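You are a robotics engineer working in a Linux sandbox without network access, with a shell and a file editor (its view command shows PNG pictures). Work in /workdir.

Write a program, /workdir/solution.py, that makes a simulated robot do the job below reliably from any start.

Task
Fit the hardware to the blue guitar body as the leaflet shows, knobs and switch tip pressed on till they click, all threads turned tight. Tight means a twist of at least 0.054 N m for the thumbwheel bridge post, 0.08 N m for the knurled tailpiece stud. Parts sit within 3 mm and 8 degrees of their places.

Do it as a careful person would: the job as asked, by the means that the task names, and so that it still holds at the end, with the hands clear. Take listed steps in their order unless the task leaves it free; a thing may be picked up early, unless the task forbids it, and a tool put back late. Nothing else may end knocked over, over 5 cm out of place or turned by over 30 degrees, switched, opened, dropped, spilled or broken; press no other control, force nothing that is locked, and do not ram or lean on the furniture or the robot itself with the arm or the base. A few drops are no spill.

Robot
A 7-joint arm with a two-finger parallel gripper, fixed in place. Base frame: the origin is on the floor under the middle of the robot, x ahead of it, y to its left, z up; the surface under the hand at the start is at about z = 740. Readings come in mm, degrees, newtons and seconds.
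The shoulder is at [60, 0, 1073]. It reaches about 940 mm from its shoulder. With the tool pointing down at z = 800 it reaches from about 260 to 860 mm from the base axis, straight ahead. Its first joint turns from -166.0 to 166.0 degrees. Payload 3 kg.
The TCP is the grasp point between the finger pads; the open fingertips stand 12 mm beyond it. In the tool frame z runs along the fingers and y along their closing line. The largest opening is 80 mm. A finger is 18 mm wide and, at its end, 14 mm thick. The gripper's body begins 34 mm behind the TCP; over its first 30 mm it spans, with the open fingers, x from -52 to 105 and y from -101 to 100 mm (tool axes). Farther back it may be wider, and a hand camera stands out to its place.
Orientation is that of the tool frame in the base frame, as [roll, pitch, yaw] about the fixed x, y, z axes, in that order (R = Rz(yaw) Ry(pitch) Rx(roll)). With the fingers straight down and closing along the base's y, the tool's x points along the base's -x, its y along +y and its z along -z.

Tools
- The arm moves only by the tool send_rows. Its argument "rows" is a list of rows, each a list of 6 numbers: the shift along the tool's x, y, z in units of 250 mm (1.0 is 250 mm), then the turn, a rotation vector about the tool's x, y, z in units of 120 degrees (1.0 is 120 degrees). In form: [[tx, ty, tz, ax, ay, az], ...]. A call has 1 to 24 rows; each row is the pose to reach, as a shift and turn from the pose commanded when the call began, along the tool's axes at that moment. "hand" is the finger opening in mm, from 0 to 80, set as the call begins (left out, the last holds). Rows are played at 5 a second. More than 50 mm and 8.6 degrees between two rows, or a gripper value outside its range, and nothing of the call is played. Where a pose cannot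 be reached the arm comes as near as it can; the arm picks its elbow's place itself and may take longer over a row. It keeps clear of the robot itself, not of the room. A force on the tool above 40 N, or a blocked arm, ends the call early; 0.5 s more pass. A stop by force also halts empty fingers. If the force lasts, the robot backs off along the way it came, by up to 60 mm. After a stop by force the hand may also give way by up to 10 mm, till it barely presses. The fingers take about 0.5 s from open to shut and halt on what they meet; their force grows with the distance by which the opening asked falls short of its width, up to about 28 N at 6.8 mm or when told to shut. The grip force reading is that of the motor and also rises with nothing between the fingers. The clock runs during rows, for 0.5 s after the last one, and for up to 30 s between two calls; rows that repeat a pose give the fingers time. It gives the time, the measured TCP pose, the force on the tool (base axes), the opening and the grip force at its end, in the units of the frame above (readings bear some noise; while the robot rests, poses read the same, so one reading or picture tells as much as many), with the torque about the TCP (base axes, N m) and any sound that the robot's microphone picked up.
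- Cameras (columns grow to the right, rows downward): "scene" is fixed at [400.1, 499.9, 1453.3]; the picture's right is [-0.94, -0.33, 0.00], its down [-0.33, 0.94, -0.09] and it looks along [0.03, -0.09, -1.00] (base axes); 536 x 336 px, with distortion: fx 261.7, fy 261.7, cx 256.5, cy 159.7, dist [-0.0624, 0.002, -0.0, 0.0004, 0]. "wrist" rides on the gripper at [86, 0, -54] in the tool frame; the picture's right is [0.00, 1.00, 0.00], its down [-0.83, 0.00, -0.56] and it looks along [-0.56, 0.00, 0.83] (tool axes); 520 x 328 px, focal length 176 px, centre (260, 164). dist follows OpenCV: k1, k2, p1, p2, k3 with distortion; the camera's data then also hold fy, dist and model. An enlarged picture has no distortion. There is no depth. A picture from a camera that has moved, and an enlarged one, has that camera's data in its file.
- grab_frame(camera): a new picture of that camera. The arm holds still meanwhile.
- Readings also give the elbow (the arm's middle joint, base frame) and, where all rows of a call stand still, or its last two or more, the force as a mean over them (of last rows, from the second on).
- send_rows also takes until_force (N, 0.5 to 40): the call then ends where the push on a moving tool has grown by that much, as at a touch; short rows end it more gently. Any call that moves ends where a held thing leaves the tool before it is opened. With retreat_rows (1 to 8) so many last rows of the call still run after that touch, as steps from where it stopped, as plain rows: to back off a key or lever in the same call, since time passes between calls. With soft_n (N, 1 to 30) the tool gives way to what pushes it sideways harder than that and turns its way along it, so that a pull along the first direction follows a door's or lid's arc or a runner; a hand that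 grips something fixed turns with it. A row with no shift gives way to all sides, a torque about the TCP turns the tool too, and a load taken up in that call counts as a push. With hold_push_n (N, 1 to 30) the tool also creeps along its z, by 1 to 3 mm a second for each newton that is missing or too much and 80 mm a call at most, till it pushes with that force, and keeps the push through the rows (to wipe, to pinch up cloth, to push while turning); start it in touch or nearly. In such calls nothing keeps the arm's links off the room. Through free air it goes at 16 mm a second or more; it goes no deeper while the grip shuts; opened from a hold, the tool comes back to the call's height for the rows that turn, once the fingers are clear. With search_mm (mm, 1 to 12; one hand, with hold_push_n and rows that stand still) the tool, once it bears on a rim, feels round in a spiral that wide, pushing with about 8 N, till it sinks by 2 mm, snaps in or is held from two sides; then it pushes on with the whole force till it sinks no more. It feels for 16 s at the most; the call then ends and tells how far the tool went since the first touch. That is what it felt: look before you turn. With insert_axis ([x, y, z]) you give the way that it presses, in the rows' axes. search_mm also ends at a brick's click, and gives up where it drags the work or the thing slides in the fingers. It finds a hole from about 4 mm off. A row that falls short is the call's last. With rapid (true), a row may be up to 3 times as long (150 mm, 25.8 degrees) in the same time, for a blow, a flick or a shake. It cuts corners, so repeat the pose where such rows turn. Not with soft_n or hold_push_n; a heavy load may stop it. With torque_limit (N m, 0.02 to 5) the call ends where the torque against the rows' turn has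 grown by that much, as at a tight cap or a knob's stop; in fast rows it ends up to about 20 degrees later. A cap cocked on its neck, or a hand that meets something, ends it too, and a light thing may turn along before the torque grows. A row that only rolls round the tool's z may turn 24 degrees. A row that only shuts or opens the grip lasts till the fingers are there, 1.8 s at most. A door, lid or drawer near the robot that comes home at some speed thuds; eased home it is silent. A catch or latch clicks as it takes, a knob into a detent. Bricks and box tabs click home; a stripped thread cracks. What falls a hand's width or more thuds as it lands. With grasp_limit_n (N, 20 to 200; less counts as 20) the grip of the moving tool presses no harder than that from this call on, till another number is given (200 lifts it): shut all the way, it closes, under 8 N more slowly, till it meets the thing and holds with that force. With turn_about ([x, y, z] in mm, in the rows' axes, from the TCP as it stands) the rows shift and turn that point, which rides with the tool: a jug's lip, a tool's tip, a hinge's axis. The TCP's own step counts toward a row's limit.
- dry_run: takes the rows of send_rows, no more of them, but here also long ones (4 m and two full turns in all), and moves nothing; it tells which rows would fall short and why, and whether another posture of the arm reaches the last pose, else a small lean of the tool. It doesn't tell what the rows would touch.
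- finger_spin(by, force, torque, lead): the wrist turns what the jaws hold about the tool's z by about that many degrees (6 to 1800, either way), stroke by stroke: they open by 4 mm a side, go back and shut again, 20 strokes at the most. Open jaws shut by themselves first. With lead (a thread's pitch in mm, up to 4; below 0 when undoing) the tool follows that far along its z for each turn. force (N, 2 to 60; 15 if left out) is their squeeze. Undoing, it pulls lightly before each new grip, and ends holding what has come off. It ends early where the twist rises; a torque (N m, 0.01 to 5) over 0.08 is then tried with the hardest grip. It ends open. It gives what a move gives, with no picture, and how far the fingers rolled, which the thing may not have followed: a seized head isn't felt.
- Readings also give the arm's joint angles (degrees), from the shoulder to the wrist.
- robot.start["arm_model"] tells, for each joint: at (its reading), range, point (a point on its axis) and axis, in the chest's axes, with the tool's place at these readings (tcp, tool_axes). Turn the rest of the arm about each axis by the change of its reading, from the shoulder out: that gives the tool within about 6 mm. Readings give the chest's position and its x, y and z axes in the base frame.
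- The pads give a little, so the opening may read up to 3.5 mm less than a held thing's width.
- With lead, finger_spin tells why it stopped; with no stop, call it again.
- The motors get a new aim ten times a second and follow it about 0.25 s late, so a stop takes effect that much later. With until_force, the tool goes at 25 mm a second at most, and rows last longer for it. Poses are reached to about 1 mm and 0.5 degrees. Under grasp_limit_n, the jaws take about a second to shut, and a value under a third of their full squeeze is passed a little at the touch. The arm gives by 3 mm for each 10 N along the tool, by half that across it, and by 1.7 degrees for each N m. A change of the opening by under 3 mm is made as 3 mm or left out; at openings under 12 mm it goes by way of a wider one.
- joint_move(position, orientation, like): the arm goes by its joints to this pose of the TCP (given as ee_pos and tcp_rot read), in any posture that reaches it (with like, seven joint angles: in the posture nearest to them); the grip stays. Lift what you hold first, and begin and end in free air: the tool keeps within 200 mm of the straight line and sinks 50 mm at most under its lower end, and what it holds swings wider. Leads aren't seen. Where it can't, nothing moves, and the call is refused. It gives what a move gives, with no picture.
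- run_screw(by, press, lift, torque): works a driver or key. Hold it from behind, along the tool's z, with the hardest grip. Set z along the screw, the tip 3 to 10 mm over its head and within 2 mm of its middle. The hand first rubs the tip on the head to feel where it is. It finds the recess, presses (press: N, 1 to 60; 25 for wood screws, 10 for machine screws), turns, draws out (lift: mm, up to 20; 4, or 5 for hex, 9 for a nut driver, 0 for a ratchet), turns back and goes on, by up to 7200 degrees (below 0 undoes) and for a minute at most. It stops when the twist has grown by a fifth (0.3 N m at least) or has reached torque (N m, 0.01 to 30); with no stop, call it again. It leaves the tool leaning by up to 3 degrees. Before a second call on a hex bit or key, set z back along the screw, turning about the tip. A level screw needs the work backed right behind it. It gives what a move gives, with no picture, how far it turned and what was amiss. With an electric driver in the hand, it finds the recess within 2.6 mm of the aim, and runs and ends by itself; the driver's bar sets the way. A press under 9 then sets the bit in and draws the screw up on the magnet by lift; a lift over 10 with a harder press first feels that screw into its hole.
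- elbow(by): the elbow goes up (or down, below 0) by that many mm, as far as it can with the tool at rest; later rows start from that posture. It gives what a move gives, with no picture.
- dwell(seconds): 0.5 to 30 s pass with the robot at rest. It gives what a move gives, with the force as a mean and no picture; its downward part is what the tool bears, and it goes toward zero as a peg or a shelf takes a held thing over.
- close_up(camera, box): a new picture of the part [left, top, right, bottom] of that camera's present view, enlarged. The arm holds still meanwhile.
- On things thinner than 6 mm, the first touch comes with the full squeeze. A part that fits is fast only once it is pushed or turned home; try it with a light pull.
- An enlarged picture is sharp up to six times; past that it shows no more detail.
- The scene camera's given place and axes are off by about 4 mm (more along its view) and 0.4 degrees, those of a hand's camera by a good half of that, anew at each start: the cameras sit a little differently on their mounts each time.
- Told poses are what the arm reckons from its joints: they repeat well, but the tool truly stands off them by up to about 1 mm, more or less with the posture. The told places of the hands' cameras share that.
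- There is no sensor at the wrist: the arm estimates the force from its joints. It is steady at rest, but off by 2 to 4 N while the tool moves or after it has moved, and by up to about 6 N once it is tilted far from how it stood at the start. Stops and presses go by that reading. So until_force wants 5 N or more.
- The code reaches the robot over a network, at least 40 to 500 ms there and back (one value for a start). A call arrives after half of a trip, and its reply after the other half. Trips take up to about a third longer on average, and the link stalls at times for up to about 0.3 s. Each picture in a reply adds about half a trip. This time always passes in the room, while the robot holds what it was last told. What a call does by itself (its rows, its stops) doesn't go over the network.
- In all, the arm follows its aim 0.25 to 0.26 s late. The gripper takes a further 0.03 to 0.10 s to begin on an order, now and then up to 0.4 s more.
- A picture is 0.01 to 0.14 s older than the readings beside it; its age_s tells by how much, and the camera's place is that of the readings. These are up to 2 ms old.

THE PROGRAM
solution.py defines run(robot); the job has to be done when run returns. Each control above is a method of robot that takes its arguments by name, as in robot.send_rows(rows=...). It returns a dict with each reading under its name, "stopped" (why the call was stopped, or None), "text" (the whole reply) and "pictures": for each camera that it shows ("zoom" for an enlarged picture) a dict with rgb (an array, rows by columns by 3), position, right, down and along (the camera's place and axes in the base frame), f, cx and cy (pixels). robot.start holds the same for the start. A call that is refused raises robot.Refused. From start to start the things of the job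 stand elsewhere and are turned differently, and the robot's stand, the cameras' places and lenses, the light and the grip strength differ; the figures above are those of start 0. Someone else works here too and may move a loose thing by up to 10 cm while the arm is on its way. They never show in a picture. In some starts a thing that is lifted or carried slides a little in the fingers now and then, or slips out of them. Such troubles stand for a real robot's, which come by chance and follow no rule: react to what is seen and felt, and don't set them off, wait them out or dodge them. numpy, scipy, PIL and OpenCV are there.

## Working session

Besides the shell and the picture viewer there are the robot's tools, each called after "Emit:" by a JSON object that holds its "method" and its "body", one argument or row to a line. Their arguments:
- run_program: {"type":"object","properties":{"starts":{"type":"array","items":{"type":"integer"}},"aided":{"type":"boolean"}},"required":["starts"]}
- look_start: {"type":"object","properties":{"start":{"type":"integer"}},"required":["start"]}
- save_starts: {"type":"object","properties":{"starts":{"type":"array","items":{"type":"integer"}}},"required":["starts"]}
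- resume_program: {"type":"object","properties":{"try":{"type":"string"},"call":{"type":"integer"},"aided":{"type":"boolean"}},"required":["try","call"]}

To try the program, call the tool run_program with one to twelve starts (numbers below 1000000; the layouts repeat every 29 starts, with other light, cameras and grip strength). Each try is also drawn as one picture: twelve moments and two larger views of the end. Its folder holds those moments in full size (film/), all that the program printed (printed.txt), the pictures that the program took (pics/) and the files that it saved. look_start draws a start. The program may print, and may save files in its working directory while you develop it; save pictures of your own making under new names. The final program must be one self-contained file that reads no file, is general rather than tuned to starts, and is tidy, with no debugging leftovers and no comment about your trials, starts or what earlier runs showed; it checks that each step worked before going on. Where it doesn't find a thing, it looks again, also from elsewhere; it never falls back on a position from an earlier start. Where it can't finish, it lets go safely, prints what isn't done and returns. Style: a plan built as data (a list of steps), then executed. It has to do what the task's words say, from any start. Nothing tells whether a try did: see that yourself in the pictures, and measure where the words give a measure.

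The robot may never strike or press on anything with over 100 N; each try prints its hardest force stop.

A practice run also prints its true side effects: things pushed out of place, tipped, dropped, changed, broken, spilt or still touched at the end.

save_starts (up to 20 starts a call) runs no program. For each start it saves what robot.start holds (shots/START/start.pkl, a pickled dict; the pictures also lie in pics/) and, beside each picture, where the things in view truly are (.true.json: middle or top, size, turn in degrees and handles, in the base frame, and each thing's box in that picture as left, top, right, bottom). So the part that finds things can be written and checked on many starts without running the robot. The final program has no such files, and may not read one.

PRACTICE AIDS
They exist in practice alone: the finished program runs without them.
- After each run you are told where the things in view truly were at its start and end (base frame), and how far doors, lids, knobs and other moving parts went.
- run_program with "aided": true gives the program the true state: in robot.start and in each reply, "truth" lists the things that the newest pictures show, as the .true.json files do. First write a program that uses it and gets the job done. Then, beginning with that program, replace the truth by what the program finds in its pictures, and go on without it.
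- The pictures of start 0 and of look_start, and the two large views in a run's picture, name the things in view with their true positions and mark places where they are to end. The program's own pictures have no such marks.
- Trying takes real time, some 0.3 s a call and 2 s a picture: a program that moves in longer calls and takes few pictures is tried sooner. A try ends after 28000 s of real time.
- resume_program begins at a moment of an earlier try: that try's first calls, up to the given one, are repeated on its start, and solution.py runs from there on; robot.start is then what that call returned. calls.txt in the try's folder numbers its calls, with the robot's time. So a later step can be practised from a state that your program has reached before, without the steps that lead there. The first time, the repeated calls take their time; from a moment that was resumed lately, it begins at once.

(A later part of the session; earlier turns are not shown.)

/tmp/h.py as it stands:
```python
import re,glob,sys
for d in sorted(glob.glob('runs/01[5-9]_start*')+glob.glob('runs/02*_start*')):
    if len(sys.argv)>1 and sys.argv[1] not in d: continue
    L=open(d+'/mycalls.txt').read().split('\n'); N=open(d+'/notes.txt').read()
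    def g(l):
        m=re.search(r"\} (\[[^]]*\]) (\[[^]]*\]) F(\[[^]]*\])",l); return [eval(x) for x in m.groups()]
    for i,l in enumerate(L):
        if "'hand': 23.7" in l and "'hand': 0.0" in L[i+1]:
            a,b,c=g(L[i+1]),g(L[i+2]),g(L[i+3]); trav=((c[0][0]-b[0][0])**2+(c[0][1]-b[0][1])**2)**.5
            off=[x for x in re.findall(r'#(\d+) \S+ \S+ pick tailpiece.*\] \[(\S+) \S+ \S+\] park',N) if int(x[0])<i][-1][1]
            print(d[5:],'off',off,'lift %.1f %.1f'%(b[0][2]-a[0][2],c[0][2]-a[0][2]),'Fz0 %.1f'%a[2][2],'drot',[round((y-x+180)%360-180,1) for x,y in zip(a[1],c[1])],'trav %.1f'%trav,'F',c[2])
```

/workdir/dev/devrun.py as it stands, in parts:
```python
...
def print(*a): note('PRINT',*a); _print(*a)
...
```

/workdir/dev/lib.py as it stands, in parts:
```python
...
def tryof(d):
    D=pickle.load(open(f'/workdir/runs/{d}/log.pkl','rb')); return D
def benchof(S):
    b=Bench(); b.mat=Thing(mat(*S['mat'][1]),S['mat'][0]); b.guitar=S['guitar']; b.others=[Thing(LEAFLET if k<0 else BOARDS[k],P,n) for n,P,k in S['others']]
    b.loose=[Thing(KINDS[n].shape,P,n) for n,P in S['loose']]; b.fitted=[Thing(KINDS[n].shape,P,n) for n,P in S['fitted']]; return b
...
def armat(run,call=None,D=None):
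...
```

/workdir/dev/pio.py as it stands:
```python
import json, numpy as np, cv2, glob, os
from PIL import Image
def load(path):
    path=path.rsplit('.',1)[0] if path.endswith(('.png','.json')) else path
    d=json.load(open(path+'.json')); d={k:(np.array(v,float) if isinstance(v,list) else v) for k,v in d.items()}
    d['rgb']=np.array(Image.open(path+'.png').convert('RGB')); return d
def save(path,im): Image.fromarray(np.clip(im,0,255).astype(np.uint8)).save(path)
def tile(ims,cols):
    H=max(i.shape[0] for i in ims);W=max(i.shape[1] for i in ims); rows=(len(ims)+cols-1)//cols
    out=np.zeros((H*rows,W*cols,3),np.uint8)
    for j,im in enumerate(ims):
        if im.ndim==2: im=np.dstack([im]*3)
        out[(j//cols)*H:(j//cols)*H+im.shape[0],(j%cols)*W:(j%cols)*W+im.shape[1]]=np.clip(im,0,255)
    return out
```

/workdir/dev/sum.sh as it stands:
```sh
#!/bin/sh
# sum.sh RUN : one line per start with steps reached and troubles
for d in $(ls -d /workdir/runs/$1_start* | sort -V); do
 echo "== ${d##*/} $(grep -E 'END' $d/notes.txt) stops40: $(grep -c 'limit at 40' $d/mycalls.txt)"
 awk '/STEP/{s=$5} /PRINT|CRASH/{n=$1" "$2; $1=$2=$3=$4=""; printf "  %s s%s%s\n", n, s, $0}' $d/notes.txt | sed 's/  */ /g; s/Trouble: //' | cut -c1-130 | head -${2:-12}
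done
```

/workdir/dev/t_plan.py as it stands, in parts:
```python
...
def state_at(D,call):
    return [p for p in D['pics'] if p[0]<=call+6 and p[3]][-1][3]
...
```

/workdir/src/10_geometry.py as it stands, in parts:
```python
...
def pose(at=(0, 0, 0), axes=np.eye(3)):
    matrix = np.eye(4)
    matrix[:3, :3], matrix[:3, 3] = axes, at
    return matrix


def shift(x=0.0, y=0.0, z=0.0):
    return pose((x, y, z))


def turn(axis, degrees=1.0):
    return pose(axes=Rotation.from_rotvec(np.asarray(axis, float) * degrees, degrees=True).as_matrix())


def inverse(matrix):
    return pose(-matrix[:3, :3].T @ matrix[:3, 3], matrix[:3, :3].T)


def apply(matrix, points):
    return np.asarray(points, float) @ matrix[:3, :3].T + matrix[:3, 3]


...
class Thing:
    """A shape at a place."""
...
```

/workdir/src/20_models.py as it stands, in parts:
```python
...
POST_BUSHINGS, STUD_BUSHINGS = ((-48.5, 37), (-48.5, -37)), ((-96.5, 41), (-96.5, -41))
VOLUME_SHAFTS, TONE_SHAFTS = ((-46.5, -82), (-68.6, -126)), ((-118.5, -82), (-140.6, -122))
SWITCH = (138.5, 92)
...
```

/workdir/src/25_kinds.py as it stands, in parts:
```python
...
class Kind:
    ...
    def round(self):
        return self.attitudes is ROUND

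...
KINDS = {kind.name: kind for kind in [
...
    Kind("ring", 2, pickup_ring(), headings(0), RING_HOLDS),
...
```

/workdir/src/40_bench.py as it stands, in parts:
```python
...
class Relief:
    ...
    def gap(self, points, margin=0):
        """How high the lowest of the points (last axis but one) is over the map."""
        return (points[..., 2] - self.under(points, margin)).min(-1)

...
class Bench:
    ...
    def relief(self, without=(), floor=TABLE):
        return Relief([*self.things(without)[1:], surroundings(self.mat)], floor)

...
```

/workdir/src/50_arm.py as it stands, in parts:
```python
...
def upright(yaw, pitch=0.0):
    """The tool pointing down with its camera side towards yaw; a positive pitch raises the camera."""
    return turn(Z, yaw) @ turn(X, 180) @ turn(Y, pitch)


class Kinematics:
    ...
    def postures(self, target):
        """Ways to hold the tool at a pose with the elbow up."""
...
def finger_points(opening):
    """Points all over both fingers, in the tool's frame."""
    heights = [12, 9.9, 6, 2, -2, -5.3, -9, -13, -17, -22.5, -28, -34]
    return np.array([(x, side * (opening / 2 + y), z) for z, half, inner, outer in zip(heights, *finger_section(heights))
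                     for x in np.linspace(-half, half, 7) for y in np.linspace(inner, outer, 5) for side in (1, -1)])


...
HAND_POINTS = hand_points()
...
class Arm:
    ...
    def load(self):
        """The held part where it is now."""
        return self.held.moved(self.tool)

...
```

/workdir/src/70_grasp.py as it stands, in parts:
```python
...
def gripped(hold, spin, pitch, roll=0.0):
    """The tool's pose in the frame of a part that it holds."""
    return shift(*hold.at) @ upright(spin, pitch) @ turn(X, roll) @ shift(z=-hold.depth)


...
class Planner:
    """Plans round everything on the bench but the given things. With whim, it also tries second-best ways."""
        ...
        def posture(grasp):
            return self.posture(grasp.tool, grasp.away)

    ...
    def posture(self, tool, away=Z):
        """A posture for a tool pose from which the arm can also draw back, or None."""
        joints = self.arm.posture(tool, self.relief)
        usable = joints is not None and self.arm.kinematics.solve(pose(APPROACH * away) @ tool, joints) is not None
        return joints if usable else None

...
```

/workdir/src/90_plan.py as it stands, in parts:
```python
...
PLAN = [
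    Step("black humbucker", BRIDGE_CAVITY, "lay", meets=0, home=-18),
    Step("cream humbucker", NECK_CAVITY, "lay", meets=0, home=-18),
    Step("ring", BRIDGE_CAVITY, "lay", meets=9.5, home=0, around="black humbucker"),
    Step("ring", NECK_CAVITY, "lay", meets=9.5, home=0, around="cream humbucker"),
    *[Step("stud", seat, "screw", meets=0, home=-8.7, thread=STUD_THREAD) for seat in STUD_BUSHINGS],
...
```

```bash
cd /workdir && export OMP_NUM_THREADS=1; for s in 1 2 9 13 15 16 18 19; do echo -n "$s: "; tail -n 1 runs/017_start$s/notes.txt | tr '\n' ' '; grep -c REFUSED runs/017_start$s/notes.txt; done; grep -E "pick bridge" runs/017_start9/notes.txt | head -n 4 | cut -c1-130; grep -E "pick bridge" runs/017_start2/notes.txt | tail -n 3 | cut -c1-130; cat > /tmp/t.py <<'EOF'
import sys; sys.argv=['x']; exec(open('/workdir/dev/t_plan.py').read().split("if __name__")[0])
import re
for run in ('017_start9','017_start18','017_start2','017_start1'):
    c=int(re.findall(r'#(\d+) \S+ \S+ pick bridge',open(f'runs/{run}/notes.txt').read())[0])
    D=tryof(run); b=benchof(state_at(D,c-6)); arm=armat(run,c,D); step=PLAN[8]
    P=Planner(arm,b,[p for p in b.loose if p.name=='bridge']); hold=[h for h in KINDS['bridge'].holds if h.at[1]==0][0]
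    held=Thing(KINDS['bridge'].shape,inverse(gripped(hold,90,0)))
    print(run,[(p.name[:5],(inverse(b.guitar)@p.place)[:3,3].round(1).tolist()) for p in b.fitted if p.name in('black humbucker','ring')][:2])
    for y in (0,180):
        tool=b.guitar@shift(*step.seat,5)@turn(Z,y)@inverse(held.place); pts=apply(tool,finger_points(20))
        print('  ',P.relief.gap(pts,1).round(1),P.relief.gap(apply(tool,HAND_POINTS),5).round(1),P.posture(tool))
EOF
python /tmp/t.py; grep -n "CAVITY\b.*=\|BUSHINGS.*=" src/20_models.py; sed -n 8,22p src/20_models.py
```

```text
1: #1053 p171 t1840 END cpu 110 rss 325 0
2: #1299 p216 t2346 END cpu 181 rss 396 0
9: #2445 p366 t4068 END cpu 280 rss 365 0
13: #1109 p173 t1758 END cpu 117 rss 300 0
15: #1103 p179 t1950 END cpu 129 rss 296 0
16: #1073 p172 t1884 END cpu 111 rss 326 1
18: #2308 p352 t3793 END cpu 266 rss 377 0
19: #1041 p167 t1988 END cpu 112 rss 301 0
#722 p104 t1430 pick bridge 0 w 14 28 cost 0 tool [0 0 -1] held [0 0 -1] [0 -0 16] park 0
#750 p108 t1475 pick bridge 0 w 14 28 cost 0 tool [0 0 -1] held [0 0 -1] [0 -0 16] park 0
#778 p112 t1517 pick bridge 0 w 14 28 cost 0 tool [0 0 -1] held [0 0 -1] [0 -0 16] park 0
#806 p116 t1558 pick bridge 0 w 14 28 cost 0 tool [0 -0 -1] held [0 0 -1] [0 -0 16] park 0
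#846 p128 t1650 pick bridge 0 w 14 28 cost 0 tool [-0 0 -1] held [0 0 -1] [0 -0 16] park 0
#880 p134 t1700 pick bridge 0 w 14 28 cost 0 tool [-0 0 -1] held [0 0 -1] [0 -0 16] park 0
#918 p142 t1766 pick bridge 0 w 14 28 cost 0 tool [-0 0 -1] held [0 0 -1] [-10 0 16] park None
017_start9 [('black', [-6.8, -1.4, -16.2]), ('ring', [-6.1, -1.3, -0.4])]
   -2.2 37.9 [  36.30517553   23.55777474    1.90373659  132.68833958   -1.51576947
   23.83511901 -185.71507108]
   -2.2 37.9 [ 3.84353971e+01  2.35502184e+01  4.88889517e-03  1.32677603e+02
  3.87666446e-01  2.38339683e+01 -7.07176826e+00]
017_start18 [('black', [-7.3, -1.2, -16.3]), ('ring', [-7.0, -1.4, -0.6])]
   -2.5 37.7 [ 5.12236218e+01  3.89971354e+01  9.07718551e-04  1.03445086e+02
  1.10355292e-01  3.75101936e+01 -1.74152083e+02]
   -2.5 37.7 [5.12304207e+01 3.90009960e+01 9.34295498e-04 1.03437817e+02
 1.10306530e-01 3.75135844e+01 5.85477942e+00]
017_start2 [('black', [-7.7, 0.2, -16.6]), ('ring', [-7.8, 0.5, -0.4])]
   -2.1 38.3 [ 5.31997471e+01  2.65321792e+01  3.22710638e-04  1.26868801e+02
  3.95418453e-02  2.66582468e+01 -1.75408465e+02]
   -2.1 38.3 [5.32040563e+01 2.65303112e+01 3.45891895e-04 1.26872295e+02
 3.95296332e-02 2.66566229e+01 4.59587561e+00]
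017_start1 [('black', [-5.6, 0.5, -17.2]), ('ring', [-5.8, 0.9, -0.7])]
   -0.5 37.9 [ 5.86539494e+01  2.80197915e+01  4.10663609e-03  1.24284524e+02
  3.50323437e-01  2.76518844e+01 -1.67083438e+02]
   -0.5 37.9 [5.86539494e+01 2.80197915e+01 4.10663609e-03 1.24284524e+02
 3.50323437e-01 2.76518844e+01 1.29165618e+01]
76:BRIDGE_CAVITY, NECK_CAVITY = (-6.5, 0), (88.5, 0)
77:POST_BUSHINGS, STUD_BUSHINGS = ((-48.5, 37), (-48.5, -37)), ((-96.5, 41), (-96.5, -41))
    solids = [(slab(rectangle(38, 70, 2), 0, 10), "chrome"), (slab(rectangle(37.5, 69.5, 5), 10, 25.5), "black")]
    solids += [(slab(rectangle(18.8, 69.6, 9.39, x=x), 25.5, 27.3), colour) for x in (-9.5, 9.5)]
    poles = [(level(circle(2.2, x, 10.2 * k - 25.5), 27.6), Z, "chrome") for x in (-9.5, 9.5) for k in range(6)]
    return Shape(solids, poles)


def pickup_ring():
    rim = rectangle(49, 91, 2.5)
    solids = []
    for side in (1, -1):
        end = np.vstack([rim[rim[:, 1] * side > 0], [[24.5, 36.2 * side], [-24.5, 36.2 * side]]])
        solids += [(slab(end, 0, 7), "cream"), (slab(rectangle(4.5, 72.4, x=22.25 * side), 0, 7), "cream")]
    return Shape(solids)
```

```bash
cd /workdir && cat > dev/stops.sh <<'EOF'
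#!/bin/sh
# stops.sh RUN : context of each 40 N stop
for d in /workdir/runs/$1_start*; do for n in $(grep -n "limit at 40" $d/mycalls.txt | cut -d: -f1); do echo "== ${d##*/}"; sed -n "$((n-2)),$((n))p" $d/mycalls.txt | sed -E 's/cpu[0-9.]+ //; s/send_rows //; s/stopped in (row [0-9]+).*/\1/' | cut -c1-170; awk -v n=$n '{k=substr($1,2)+0; if (k>n-12 && k<n+3) print}' $d/notes.txt | cut -c1-140; done; done
EOF
sh dev/stops.sh 017; grep -B3 -A1 "slipped" runs/017_start2/notes.txt | cut -c1-140; grep REFUSED runs/017_start16/notes.txt
```

```text
== 017_start13
#178 t264.1 {'rows': 1} [653.1, 195.6, 794.7] [-179.9, -0.3, -155.5] F[-0.7, 0.6, -0.5] w63.0 q[18, 37, 0, 109, 0, 34, -6]  
#179 t267.5 {'rows': 14, 'until_force': 6} [653.2, 195.6, 761.7] [-179.9, -0.4, -155.0] F[1.5, 0.0, -0.3] w63.0 q[18, 41, 0, 108, 0, 31, -6]  
#180 t268.3 {'rows': 1, 'hand': 0.0} [652.9, 195.8, 761.8] [-180.0, -0.4, -155.0] F[0.4, 0.7, -0.7] w52.6 q[18, 41, 0, 108, 0, 31, -7]  row 1
#172 p38 t259 inspect ring ([652.8 195.2 752.3] 0 [1.04 0.78 1.92])
#172 p38 t259 pick ring 0 w 49 63 cost 0 tool [0.01 -0 -1] held [0 0 -1] [-0 -0 13.3] park None
#177 p39 t263 glance [0.2 0.2 -0.2] 554 633
#180 p39 t268 at close_on < pick < fetch < carry_out < _carry2
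#180 p39 t268 PRINT Trouble: the fingers did not get a proper hold of the ring.
== 017_start19
#429 t845.5 {'rows': 1} [87.9, 700.0, 794.5] [179.9, 12.2, 131.0] F[-0.4, -1.2, 0.9] w18.2 q[70, 57, 27, 76, -35, 64, -204]  
#430 t849.2 {'rows': 14, 'until_force': 6} [87.6, 700.0, 761.6] [-179.6, 12.3, 130.7] F[1.9, 1.0, 2.0] w18.2 q[71, 61, 26, 74, -36, 63, -204]  
#431 t850.3 {'rows': 1, 'hand': 0.0} [86.7, 701.0, 764.1] [-179.7, 12.0, 130.7] F[2.3, -1.7, 0.5] w2.7 q[71, 60, 27, 74, -36, 63, -204]  row 1
#421 p70 t828 inspect post ([92.8 694.1 749.3] 50 [0.56 0.65 1.31])
#421 p70 t828 pick post 50 w 4 18 cost 0 tool [-0.21 0 -0.98] held [0.61 0 -0.79] [-12.5 -0 23.8] park None
#428 p71 t844 glance [0.2 -0.3 0] 63 76
#880 p134 t1700 pick bridge 0 w 14 28 cost 0 tool [-0 0 -1] held [0 0 -1] [0 -0 16] park 0
#885 p135 t1709 glance [0.1 -0.1 -0] 394 634
#889 p135 t1718 at call < follow < feel < pick < fetch
#889 p135 t1718 PRINT Trouble: the bridge slipped out of the fingers.
#889 p135 t1718 PRINT The bridge is not where it was.
#800 p116 t1500 REFUSED joint_move it found no way there; nothing moved (18 -18 -61 162 -51 31 -113) [25 -32 -84 170 -69 34 -98]
```

```bash
cd /workdir && grep -o "  *stopped.*\|  [a-z].*" runs/017_start16/mycalls.txt | sed -E 's/[0-9]+/N/g' | cut -c1-100 | sort | uniq -c | sort -rn | head -n 8; sed -n 797,806p runs/017_start16/mycalls.txt | sed -E 's/cpu[0-9.]+ //; s/send_rows //' | cut -c1-230;  awk '{k=substr($1,2)+0; if (k>780 && k<815) print}' runs/017_start16/notes.txt | cut -c1-140
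```

```text
     30   stopped in row N: the force on the tool changed by as much as was asked; the commanded pose now li
      4  stopped in row N: the force on the tool changed by as much as was asked; the commanded pose now lie
      4   the twist at the wrist rose to the torque asked for
      3   stopped in row N: it sank and bears again, or is held from two sides; the commanded pose is now th
      1  stopped in row N: the force on the tool passed its limit at N N (the readings are from after the st
#797 t1495.8 {'rows': 1} [554.6, 24.4, 808.1] [-180.0, 0.1, -20.3] F[0.1, 1.8, -1.7] w23.9 q[0, 20, 2, 138, -2, 22, -156]  
#798 t1497.3 joint_move {} [512.3, -113.7, 871.9] [171.7, -6.7, -34.3] F[0.7, 2.2, -2.7] w23.9 q[0, 7, -13, 146, -20, 26, -140]  
#799 t1498.8 joint_move {} [433.7, -200.4, 904.8] [171.3, -10.6, -49.6] F[1.4, 1.1, -0.7] w23.9 q[10, -6, -38, 154, -34, 28, -128]  
#800 t1500.4 joint_move {} [348.4, -223.0, 887.1] [175.1, -8.5, -64.1] F[1.4, -0.4, 0.0] w23.9 q[18, -18, -61, 162, -51, 31, -113]  
#801 t1502.1 {'rows': 4} [285.3, -177.1, 837.6] [179.9, -0.1, -74.9] F[1.5, 0.9, -0.2] w23.9 q[14, -17, -68, 173, -50, 21, -110]  
#802 t1503.3 dwell {'seconds': 0.5} [285.4, -177.3, 837.8] [179.8, -0.1, -75.4] F[0.4, 0.6, -0.8] w23.9 q[14, -17, -68, 173, -50, 21, -110]  
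#803 t1503.3 close_up {} [285.4, -177.3, 837.8] [179.8, -0.1, -75.4] F[0.4, 0.6, -0.8] w23.9 q[14, -17, -68, 173, -50, 21, -110]  
#804 t1505.7 {'rows': 3} [300.0, -234.8, 837.2] [180.0, -0.2, -74.8] F[-0.3, -0.3, -0.8] w23.9 q[29, -11, -83, 166, -37, 19, -124]  
#805 t1506.7 {'rows': 1} [300.6, -235.4, 823.6] [180.0, -0.2, -74.8] F[0.5, 0.9, -0.4] w23.9 q[48, -9, -102, 165, -36, 16, -124]  
#806 t1507.8 dwell {'seconds': 0.5} [300.5, -235.3, 823.7] [180.0, -0.2, -74.8] F[0.2, 0.7, -0.4] w23.9 q[48, -9, -102, 165, -36, 16, -124]  
#787 p115 t1480 inspect gold knob ([554.4 24 756.3] 0 [0.8 0.77 1.83])
#787 p115 t1480 pick gold knob 0 w 24.8 38.8 cost 0 tool [-0 -0 -1] held [0 0 -1] [0 -0 14.5] park None
#792 p116 t1487 glance [0.3 -0.1 0] 206 245
#800 p116 t1500 REFUSED joint_move it found no way there; nothing moved (18 -18 -61 162 -51 31 -113) [25 -32 -84 170 -69 34 -98]
#807 p118 t1508 grip [-0.3 0 0.1] [0.1 0.4 0] (0.79 0.79)
#809 p119 t1509 register [0.58 -0.37 0.15] 629 958
#812 p119 t1515 lowered [0.1 0] 4
#813 p119 t1517 heard snap
#813 p119 t1517 pressed 2.8 True
```

```bash
cd /workdir && sed -i 's/limit at 40/passed its limit/' dev/stops.sh dev/sum.sh && sh dev/stops.sh 017 | grep -A9 start16 | head -n 9; python /tmp/h.py 017; grep -h "twist" runs/017_start*/notes.txt | cut -d' ' -f4- | cut -c1-60 | sort | uniq -c; grep -h -E "searched|top pressed" runs/017_start*/notes.txt | cut -d' ' -f4- | tr '\n' ';'
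```

```text
== 017_start16
#938 t1686.4 {'rows': 13, 'until_force': 6} [337.6, -140.6, 809.8] [-179.8, 0.5, 60.4] F[3.3, 0.2, -1.0] w24.2 q[-94, 4, 60, 170, -26, 9, 111]  row 4
#939 t1687.6 {'rows': 10, 'until_force': 11} [337.6, -140.5, 809.3] [-179.9, 0.5, 60.4] F[1.1, 0.6, -0.1] w23.9 q[-93, 4, 58, 170, -27, 9, 112]  row 2
#940 t1691.0 {'rows': 4, 'hold_push_n': 9, 'search_mm': 3.5, 'insert_axis': [0.008726535498373935, 0.001745261909142134, 0.9999604000354534]} [336.5, -139.5, 800.4] [179.
#934 p142 t1681 grip [0.3 0 0.2] [-0.1 0.8 0] (0.81 0.8)
#936 p143 t1683 register [-0.16 0.17 -0.22] 444 637
#939 p143 t1688 lowered [0.1 0.1] 11.6
#940 p143 t1691 heard snap
#940 p143 t1691 searched 2.7
017_start1 off 0 lift 2.7 3.6 Fz0 -0.3 drot [-0.1, 0.1, 0.1] trav 19.4 F [-2.5, 3.4, -1.4]
017_start13 off 0 lift 2.6 3.6 Fz0 -1.0 drot [0.0, 0.0, 0.3] trav 19.1 F [-2.6, 2.0, -0.6]
017_start15 off 0 lift 2.4 3.3 Fz0 2.0 drot [0.0, 0.0, -0.1] trav 19.2 F [1.1, -3.3, -0.5]
017_start16 off 0 lift 2.2 3.6 Fz0 -0.4 drot [0.1, 0.0, 0.0] trav 19.6 F [4.1, 3.4, -1.7]
017_start19 off 0 lift 2.7 2.9 Fz0 2.2 drot [0.1, 0.0, 0.1] trav 19.2 F [1.2, 3.1, 0.4]
017_start2 off 5 lift 2.5 3.4 Fz0 0.7 drot [0.0, 0.0, 0.0] trav 17.9 F [1.2, 1.8, -0.6]
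      1 twist None 20
      5 twist the twist at the wrist rose to the torque asked for 0
     18 twist the twist at the wrist rose to the torque asked for 1
      9 twist the twist at the wrist rose to the torque asked for 2
searched 3.5;searched 4;searched 3.7;searched 3.9;searched 3.5;searched 3.6;searched 3.6;searched 2.7;searched 2.5;searched 14.3;searched 2.9;searched 2.2;searched 13.4;
```

```bash
cd /workdir && export OMP_NUM_THREADS=1; cat > /tmp/t.py <<'EOF'
exec(open('/workdir/dev/lib.py').read()); import json
arm=armat('017_start16',5); K=arm.kinematics; print(K.points[0].round())
for z in (755,800,850):
  print('z',z,end=': ')
  for r in (200,230,260,280,300,320,350):
    o=[list(K.postures(pose(K.points[0]*(1,1,0)+(r*.8,r*.6,z))@upright(y))) for y in range(0,360,30)]
    q=[j for l in o for j in l]; print(r,len(q),(np.abs(q)[:,2].min().round(),np.abs(q)[:,3].min().round()) if q else '',end=' | ')
  print()
out=[]
for s in range(20):
    f=glob.glob(f'/workdir/shots/{s}/pics/*scene*.true.json')
    if not f: continue
    T=json.load(open(f[0])); T=T if isinstance(T,list) else T.get('things',T)
    b=[t for t in T if 'body' in t['name']]
    if not b: continue
    b=b[0]; c=b.get('middle') or b.get('centre'); y=b.get('turn') or b.get('yaw') or 0
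    if s==0: print(b)
    B=pose([*c[:2],784])@turn(Z,y if np.isscalar(y) else y[-1]); r=[np.linalg.norm(apply(B,(*p,0))[:2]-K.points[0][:2]) for p in (*VOLUME_SHAFTS,*TONE_SHAFTS,SWITCH,*STUD_BUSHINGS)]; out.append((s,round(min(r)),round(max(r))))
print(out)
EOF
python /tmp/t.py | sed 's/np.float64//g'
```

```text
[  60.    0. 1073.]
z 755: 200 10 ((1.0), (162.0)) | 230 10 ((0.0), (161.0)) | 260 12 ((1.0), (161.0)) | 280 12 ((0.0), (161.0)) | 300 12 ((0.0), (161.0)) | 320 12 ((0.0), (161.0)) | 350 12 ((0.0), (158.0)) | 
z 800: 200 9 ((28.0), (162.0)) | 230 1 ((38.0), (158.0)) | 260 0  | 280 0  | 300 12 ((43.0), (169.0)) | 320 12 ((0.0), (169.0)) | 350 12 ((0.0), (163.0)) | 
z 850: 200 0  | 230 0  | 260 0  | 280 0  | 300 0  | 320 3 ((43.0), (169.0)) | 350 12 ((0.0), (165.0)) | 
{'name': 'blue guitar body', 'centre': [457.0, 379.0, 771.0], 'size': [432.0, 311.0, 62.0], 'yaw': -44.0, 'tilt': 0, 'foot_top_z': [740.0, 802.0], 'box': [177, 58, 325, 219]}
[(0, 425, 660), (1, 445, 638), (2, 425, 652), (3, 427, 606), (4, 437, 658), (5, 436, 687), (6, 529, 769), (7, 336, 578), (8, 489, 711), (9, 391, 655), (10, 340, 586), (11, 335, 577), (12, 290, 513), (13, 339, 549), (14, 313, 541), (15, 402, 571), (16, 291, 539), (17, 370, 618), (18, 527, 746), (19, 401, 617)]
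```

```bash
cd /workdir && wc -l src/*.py && cat src/10_geometry.py src/25_kinds.py
```

```text
   229 src/10_geometry.py
   138 src/20_models.py
    89 src/25_kinds.py
   228 src/30_vision.py
   161 src/35_colour.py
   230 src/40_bench.py
   329 src/50_arm.py
   266 src/60_eyes.py
   220 src/70_grasp.py
   143 src/80_hands.py
   346 src/85_fitting.py
    74 src/90_plan.py
  2453 total
import collections
import contextlib
import functools
import itertools
import time
from dataclasses import dataclass

import cv2
import numpy as np
from scipy import ndimage
from scipy.spatial import ConvexHull, Delaunay
from scipy.spatial.transform import Rotation

# ---------------------------------------------------------------------------
# Geometry: poses are 4 x 4 matrices, lengths are mm, angles are degrees.
# ---------------------------------------------------------------------------

X, Y, Z = np.eye(3)


def pose(at=(0, 0, 0), axes=np.eye(3)):
    matrix = np.eye(4)
    matrix[:3, :3], matrix[:3, 3] = axes, at
    return matrix


def shift(x=0.0, y=0.0, z=0.0):
    return pose((x, y, z))


def turn(axis, degrees=1.0):
    return pose(axes=Rotation.from_rotvec(np.asarray(axis, float) * degrees, degrees=True).as_matrix())


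def inverse(matrix):
    return pose(-matrix[:3, :3].T @ matrix[:3, 3], matrix[:3, :3].T)


def apply(matrix, points):
    return np.asarray(points, float) @ matrix[:3, :3].T + matrix[:3, 3]


def apply_each(matrices, points):
    return points @ matrices[:, :3, :3].transpose(0, 2, 1) + matrices[:, None, :3, 3]


def rotation_vector(matrix):
    return Rotation.from_matrix(matrix[:3, :3]).as_rotvec(degrees=True)


def unit(vectors):
    return vectors / np.maximum(np.linalg.norm(vectors, axis=-1, keepdims=True), 1e-9)


def angle_between(a, b):
    return float(np.degrees(np.arccos(np.clip(unit(a) @ unit(b), -1, 1))))


def heading(vector):
    return float(np.degrees(np.arctan2(vector[1], vector[0])))


def tilt_of(matrix):
    return angle_between(matrix[:3, 2], Z)


def swing(start, end):
    """The shortest turn that takes one direction to another."""
    axis = np.cross(start, end)
    if np.linalg.norm(axis) < 1e-6:
        axis = np.cross(start, X if abs(start[0]) < 0.9 else Y)
    return turn(unit(axis), angle_between(start, end))


def circle(radius, x=0.0, y=0.0, sides=None, phase=0.0):
    sides = sides or (16 if radius < 4.2 else 32)
    angles = np.radians(phase) + np.arange(sides) * 2 * np.pi / sides
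    return np.c_[x + radius * np.cos(angles), y + radius * np.sin(angles)]


def rectangle(width, length, corner=0.0, x=0.0, y=0.0):
    steps = np.linspace(0, 90, 9 if corner > 4 else 5) if corner else [45]
    return np.array([(x + sx * (width / 2 - corner) + corner * np.cos(np.radians(90 * k + a)),
                      y + sy * (length / 2 - corner) + corner * np.sin(np.radians(90 * k + a)))
                     for k, (sx, sy) in enumerate([(1, 1), (-1, 1), (-1, -1), (1, -1)]) for a in steps])


def level(outline, z):
    return np.c_[outline, np.full(len(outline), float(z))]


def slab(outline, bottom, top):
    return np.vstack([level(outline, bottom), level(outline, top)])


def box(centre, *reach):
    """The corners of a box that reaches so far along each axis."""
    return centre + np.array(list(itertools.product(*[(-r, r) for r in reach])), float)


def lattice(reach, step):
    """Offsets out to the given reach along each axis."""
    axes = [np.arange(-np.floor(r / step), np.floor(r / step) + 1) * step for r in reach]
    return np.stack(np.meshgrid(*axes, indexing="ij"), -1).reshape(-1, 3)


def lathe(*profile, x=0.0, y=0.0):
    """A convex body of revolution from (radius, height) pairs."""
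    sides = len(circle(max(radius for radius, _ in profile)))
    return np.vstack([level(circle(radius, x, y, sides), z) for radius, z in profile])


class Solid:
    """A convex piece of one material."""

    def __init__(self, points, material=None):
        self.points, self.material = np.asarray(points, float), material
        self.hull = ConvexHull(self.points)
        self.planes = np.unique(np.round(self.hull.equations, 6), axis=0)
        self.centre = (self.points.min(0) + self.points.max(0)) / 2
        self.radius = np.linalg.norm(self.points - self.centre, axis=1).max()

    def depth_of(self, points):
        """How far each point lies inside (negative: outside)."""
        return -(points @ self.planes[:, :3].T + self.planes[:, 3]).max(1)

    def hides(self, points, eye, slack=0.15):
        """Which points the piece covers when seen from the eye."""
        rays = eye - points
        near = np.linalg.norm(np.cross(unit(rays), self.centre - points), axis=1) < self.radius
        height = points[near] @ self.planes[:, :3].T + self.planes[:, 3] + slack
        rate = rays[near] @ self.planes[:, :3].T
        crossing = -height / np.where(np.abs(rate) < 1e-9, 1e-9, rate)
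        enter = np.where(rate <= -1e-9, crossing, 0).max(1, initial=0)
        leave = np.where(rate > -1e-9, crossing, 1).min(1, initial=1)
        near[near] = enter < leave
        return near


class Shape:
    """Convex solids and flat markings, sampled along their edges and over their faces."""

    def __init__(self, solids, markings=(), spacing=1.37):
        self.solids = [Solid(*solid) for solid in solids]
        self.markings = markings
        segments = [segment for solid in self.solids for segment in self._edges(solid)]
        for outline, normal, _ in markings:
            segments += [(a, b, normal, normal, True) for a, b in zip(outline, np.roll(outline, 1, 0))]
        samples = []
        for a, b, first, second, sharp in segments:
            length = np.linalg.norm(b - a)
            count = int(np.ceil(length / spacing))
            samples += [(*(a + (b - a) * (k + 0.5) / count), *((b - a) / length), *first, *second,
                         sharp, length / count) for k in range(count)]
        samples = np.array(samples)
        at, first, second = samples[:, :3], samples[:, 6:9], samples[:, 9:12]
        outward, across = 0.1 * unit(first + second), 0.1 * unit(first - second)
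        buried = self.contains(at + outward + 2 * across) & self.contains(at + outward - 2 * across)
        seam = ~self.contains(at + outward) & (self.contains(at + across) | self.contains(at - across))
        samples = samples[~buried & ~seam]
        self.at, self.tangent = samples[:, :3], samples[:, 3:6]
        self.first, self.second = samples[:, 6:9], samples[:, 9:12]
        self.sharp, self.length = samples[:, 12] > 0, samples[:, 13]
        self.corners = np.vstack([solid.points for solid in self.solids] + [m[0] for m in markings])
        self.centre = (self.corners.min(0) + self.corners.max(0)) / 2
        self.radius = np.linalg.norm(self.corners - self.centre, axis=1).max()

    @staticmethod
    def _edges(solid):
        hull, edges = solid.hull, {}
        for face, (corners, neighbours) in enumerate(zip(hull.simplices, hull.neighbors)):
            for k, other in enumerate(neighbours):
                first, second = hull.equations[face, :3], hull.equations[other, :3]
                if face < other and first @ second < 0.9999:
                    a, b = sorted(np.delete(corners, k))
                    if np.linalg.norm(solid.points[a] - solid.points[b]) > 1e-3:
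                        edges[a, b] = (solid.points[a], solid.points[b], first, second, first @ second < 0.85)
        return [edges[key] for key in sorted(edges)]

    def contains(self, points):
        inside = np.zeros(len(points), bool)
        for solid in self.solids:
            inside |= solid.depth_of(points) > 0.005
        return inside

    def hides(self, points, eye):
        hidden = np.zeros(len(points), bool)
        for solid in self.solids:
            hidden |= solid.hides(points, eye)
        return hidden

    def visible_edges(self, eye):
        """Indices of the edge samples that show from an eye point in the shape's frame."""
        rays = eye - self.at
        first, second = (rays * self.first).sum(1) > 0, (rays * self.second).sum(1) > 0
        chosen = np.flatnonzero((first != second) | (self.sharp & first))
        return chosen[~self.hides(self.at[chosen], eye)]


@dataclass(eq=False)
class Thing:
    """A shape at a place."""

    shape: Shape
    place: np.ndarray
    name: str = ""

    @property
    def centre(self):
        return apply(self.place, self.shape.centre)

    @property
    def corners(self):
        return apply(self.place, self.shape.corners)

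    def moved(self, motion):
        return Thing(self.shape, motion @ self.place, self.name)

    def overlaps(self, other):
        """Whether the two could not both be where they are."""
        small, big = sorted((self, other), key=lambda thing: thing.shape.radius)
        points = apply(inverse(big.place) @ small.place, small.shape.at)
        return np.linalg.norm(small.centre - big.centre) < 8 or big.shape.contains(points).mean() > 0.2

    def hides(self, points, eye):
        if not (np.linalg.norm(np.cross(unit(eye - points), self.centre - points), axis=1) < self.shape.radius).any():
            return np.zeros(len(points), bool)
        back = inverse(self.place)
        return self.shape.hides(apply(back, points), apply(back, eye))


def leanings(*tilts):
    """Attitudes of a round part: for each tilt, a group with that tilt in all directions."""
    return [[turn(Z, yaw) @ turn(Y, tilt)
             for yaw in np.linspace(0, 360, int(14 * np.sin(np.radians(tilt))) + 1, endpoint=False)] for tilt in tilts]


def headings(*rolls, first=0):
    """Attitudes of a long part: for each roll about its long axis, a group at all yaws."""
    return [[turn(Z, first + yaw) @ turn(Y, roll) for yaw in range(0, 360 if roll % 180 else 180, 6)] for roll in rolls]


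ROUND = leanings(0, 25, 49, 70, 90, 120, 150, 180)


@dataclass(eq=False)
class Hold:
    """A way to grip a part: this point of it lies between the pads, so far beyond the TCP. A final one suits the seat."""

    at: tuple
    width: float
    depth: float
    spins: tuple = tuple(range(0, 360, 15))
    cost: float = 0.0
    final: bool = True


def crosswise(height, width, depth, offsets, steady=40):
    """Holds across a long part, at and beside its middle. Those within the steady distance are final."""
    return [Hold((0, y, height), width, depth, (90, 270), abs(y) / 20, abs(y) <= steady)
            for y in sorted({0, *offsets, *np.negative(offsets)})]


HUMBUCKER_HOLDS = crosswise(24, 37.5, 7.5, (9, 18)) + [Hold((0, 0, 24), 69.5, 7.5, (0, 180), 1), Hold((0, 0, 13), 69.5, 3, (0, 180), 2)]
RING_HOLDS = (crosswise(4, 49, 9.3, (12, 24, 34)) + [Hold((x, 0, 4), 4.5, 9.3, (90, 270), 1) for x in (-22.25, 22.25)]
              + [Hold((0, y, 4), 9.3, 9.3, (0, 180), 1) for y in (-40.85, 40.85)])
KNOB_HOLDS = [Hold((0, 0, 7), 24.8, 7.5), Hold((0, 0, 10), 24.8, 7.5, cost=0.5)]
STUD_HOLDS = [Hold((0, 0, 20.4), 14.8, 3.6), Hold((0, 0, 20.4), 14.8, 7.5, cost=0.3), Hold((0, 0, 15), 14.8, 3.6, cost=0.6)]
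POST_HOLDS = [Hold((0, 0, 18), 4, 7.5), Hold((0, 0, 20.5), 4, 7.5, cost=0.5), Hold((0, 0, 20.5), 4, 9, cost=0.9),
              Hold((0, 0, 10), 16.7, 6.5, cost=1.5)]


@dataclass(eq=False)
class Kind:
    """A sort of part: how it looks, how it may lie, how it is held and at which tilts it can be let go."""

    name: str
    count: int
    shape: Shape
    attitudes: list
    holds: list
    rests: tuple = (0,)

    @property
    def round(self):
        return self.attitudes is ROUND

    @property
    def yaws(self):
        """The ways round in which it fits."""
        return range(0, 360, 15) if self.round else (0,) if self.name == "tailpiece" else (0, 180)

    def area(self):
        """About how many square mm it covers."""
        spots = lattice((55, 55, 0), 1.0)
        return float(self.shape.hides(spots - 9 * Z, np.array([3000, 0, 9000])).sum())

    def length(self):
        """About how many mm of its edges show."""
        return self.shape.length[self.shape.visible_edges(np.array([60, 0, 150]))].sum()


KINDS = {kind.name: kind for kind in [
    Kind("cream humbucker", 1, humbucker("cream"), headings(0, 20, 180, 90), HUMBUCKER_HOLDS, (0, 30, 90, 112)),
    Kind("black humbucker", 1, humbucker("black"), headings(0, 20, 180, 90), HUMBUCKER_HOLDS, (0, 30, 90, 112)),
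    Kind("ring", 2, pickup_ring(), headings(0), RING_HOLDS),
    Kind("tailpiece", 1, tailpiece(), headings(0, 180) + headings(0, 180, 270, 90, first=180), crosswise(5, 17.7, 9.5, (5, 10, 20), 5)),
    Kind("bridge", 1, bridge(), headings(0, 30, 180, 90), crosswise(6.5, 14, 9.5, (10, 20, 29), 10)),
    Kind("washer", 1, switch_washer(), ROUND, [Hold((0, 0, 0.8), 33.8, 9.7)]),
    Kind("gold knob", 2, knob("amber"), ROUND, KNOB_HOLDS, (0, 22, 90, 180)),
    Kind("black knob", 2, knob("black"), ROUND, KNOB_HOLDS, (0, 22, 90, 180)),
    Kind("stud", 2, tailpiece_stud(), ROUND, STUD_HOLDS, (0, 90, 120, 180)),
    Kind("post", 2, bridge_post(), ROUND, POST_HOLDS, (49, 62, 120)),
    Kind("tip", 1, switch_tip(), ROUND, [Hold((0, 0, 9), 10, 6), Hold((0, 0, 12), 10, 7.5, cost=0.5)], (0, 90)),
]}
BATCHES = [list(group) for _, group in itertools.groupby(KINDS.values(), lambda kind: (kind.round, kind.area > 400))]
```

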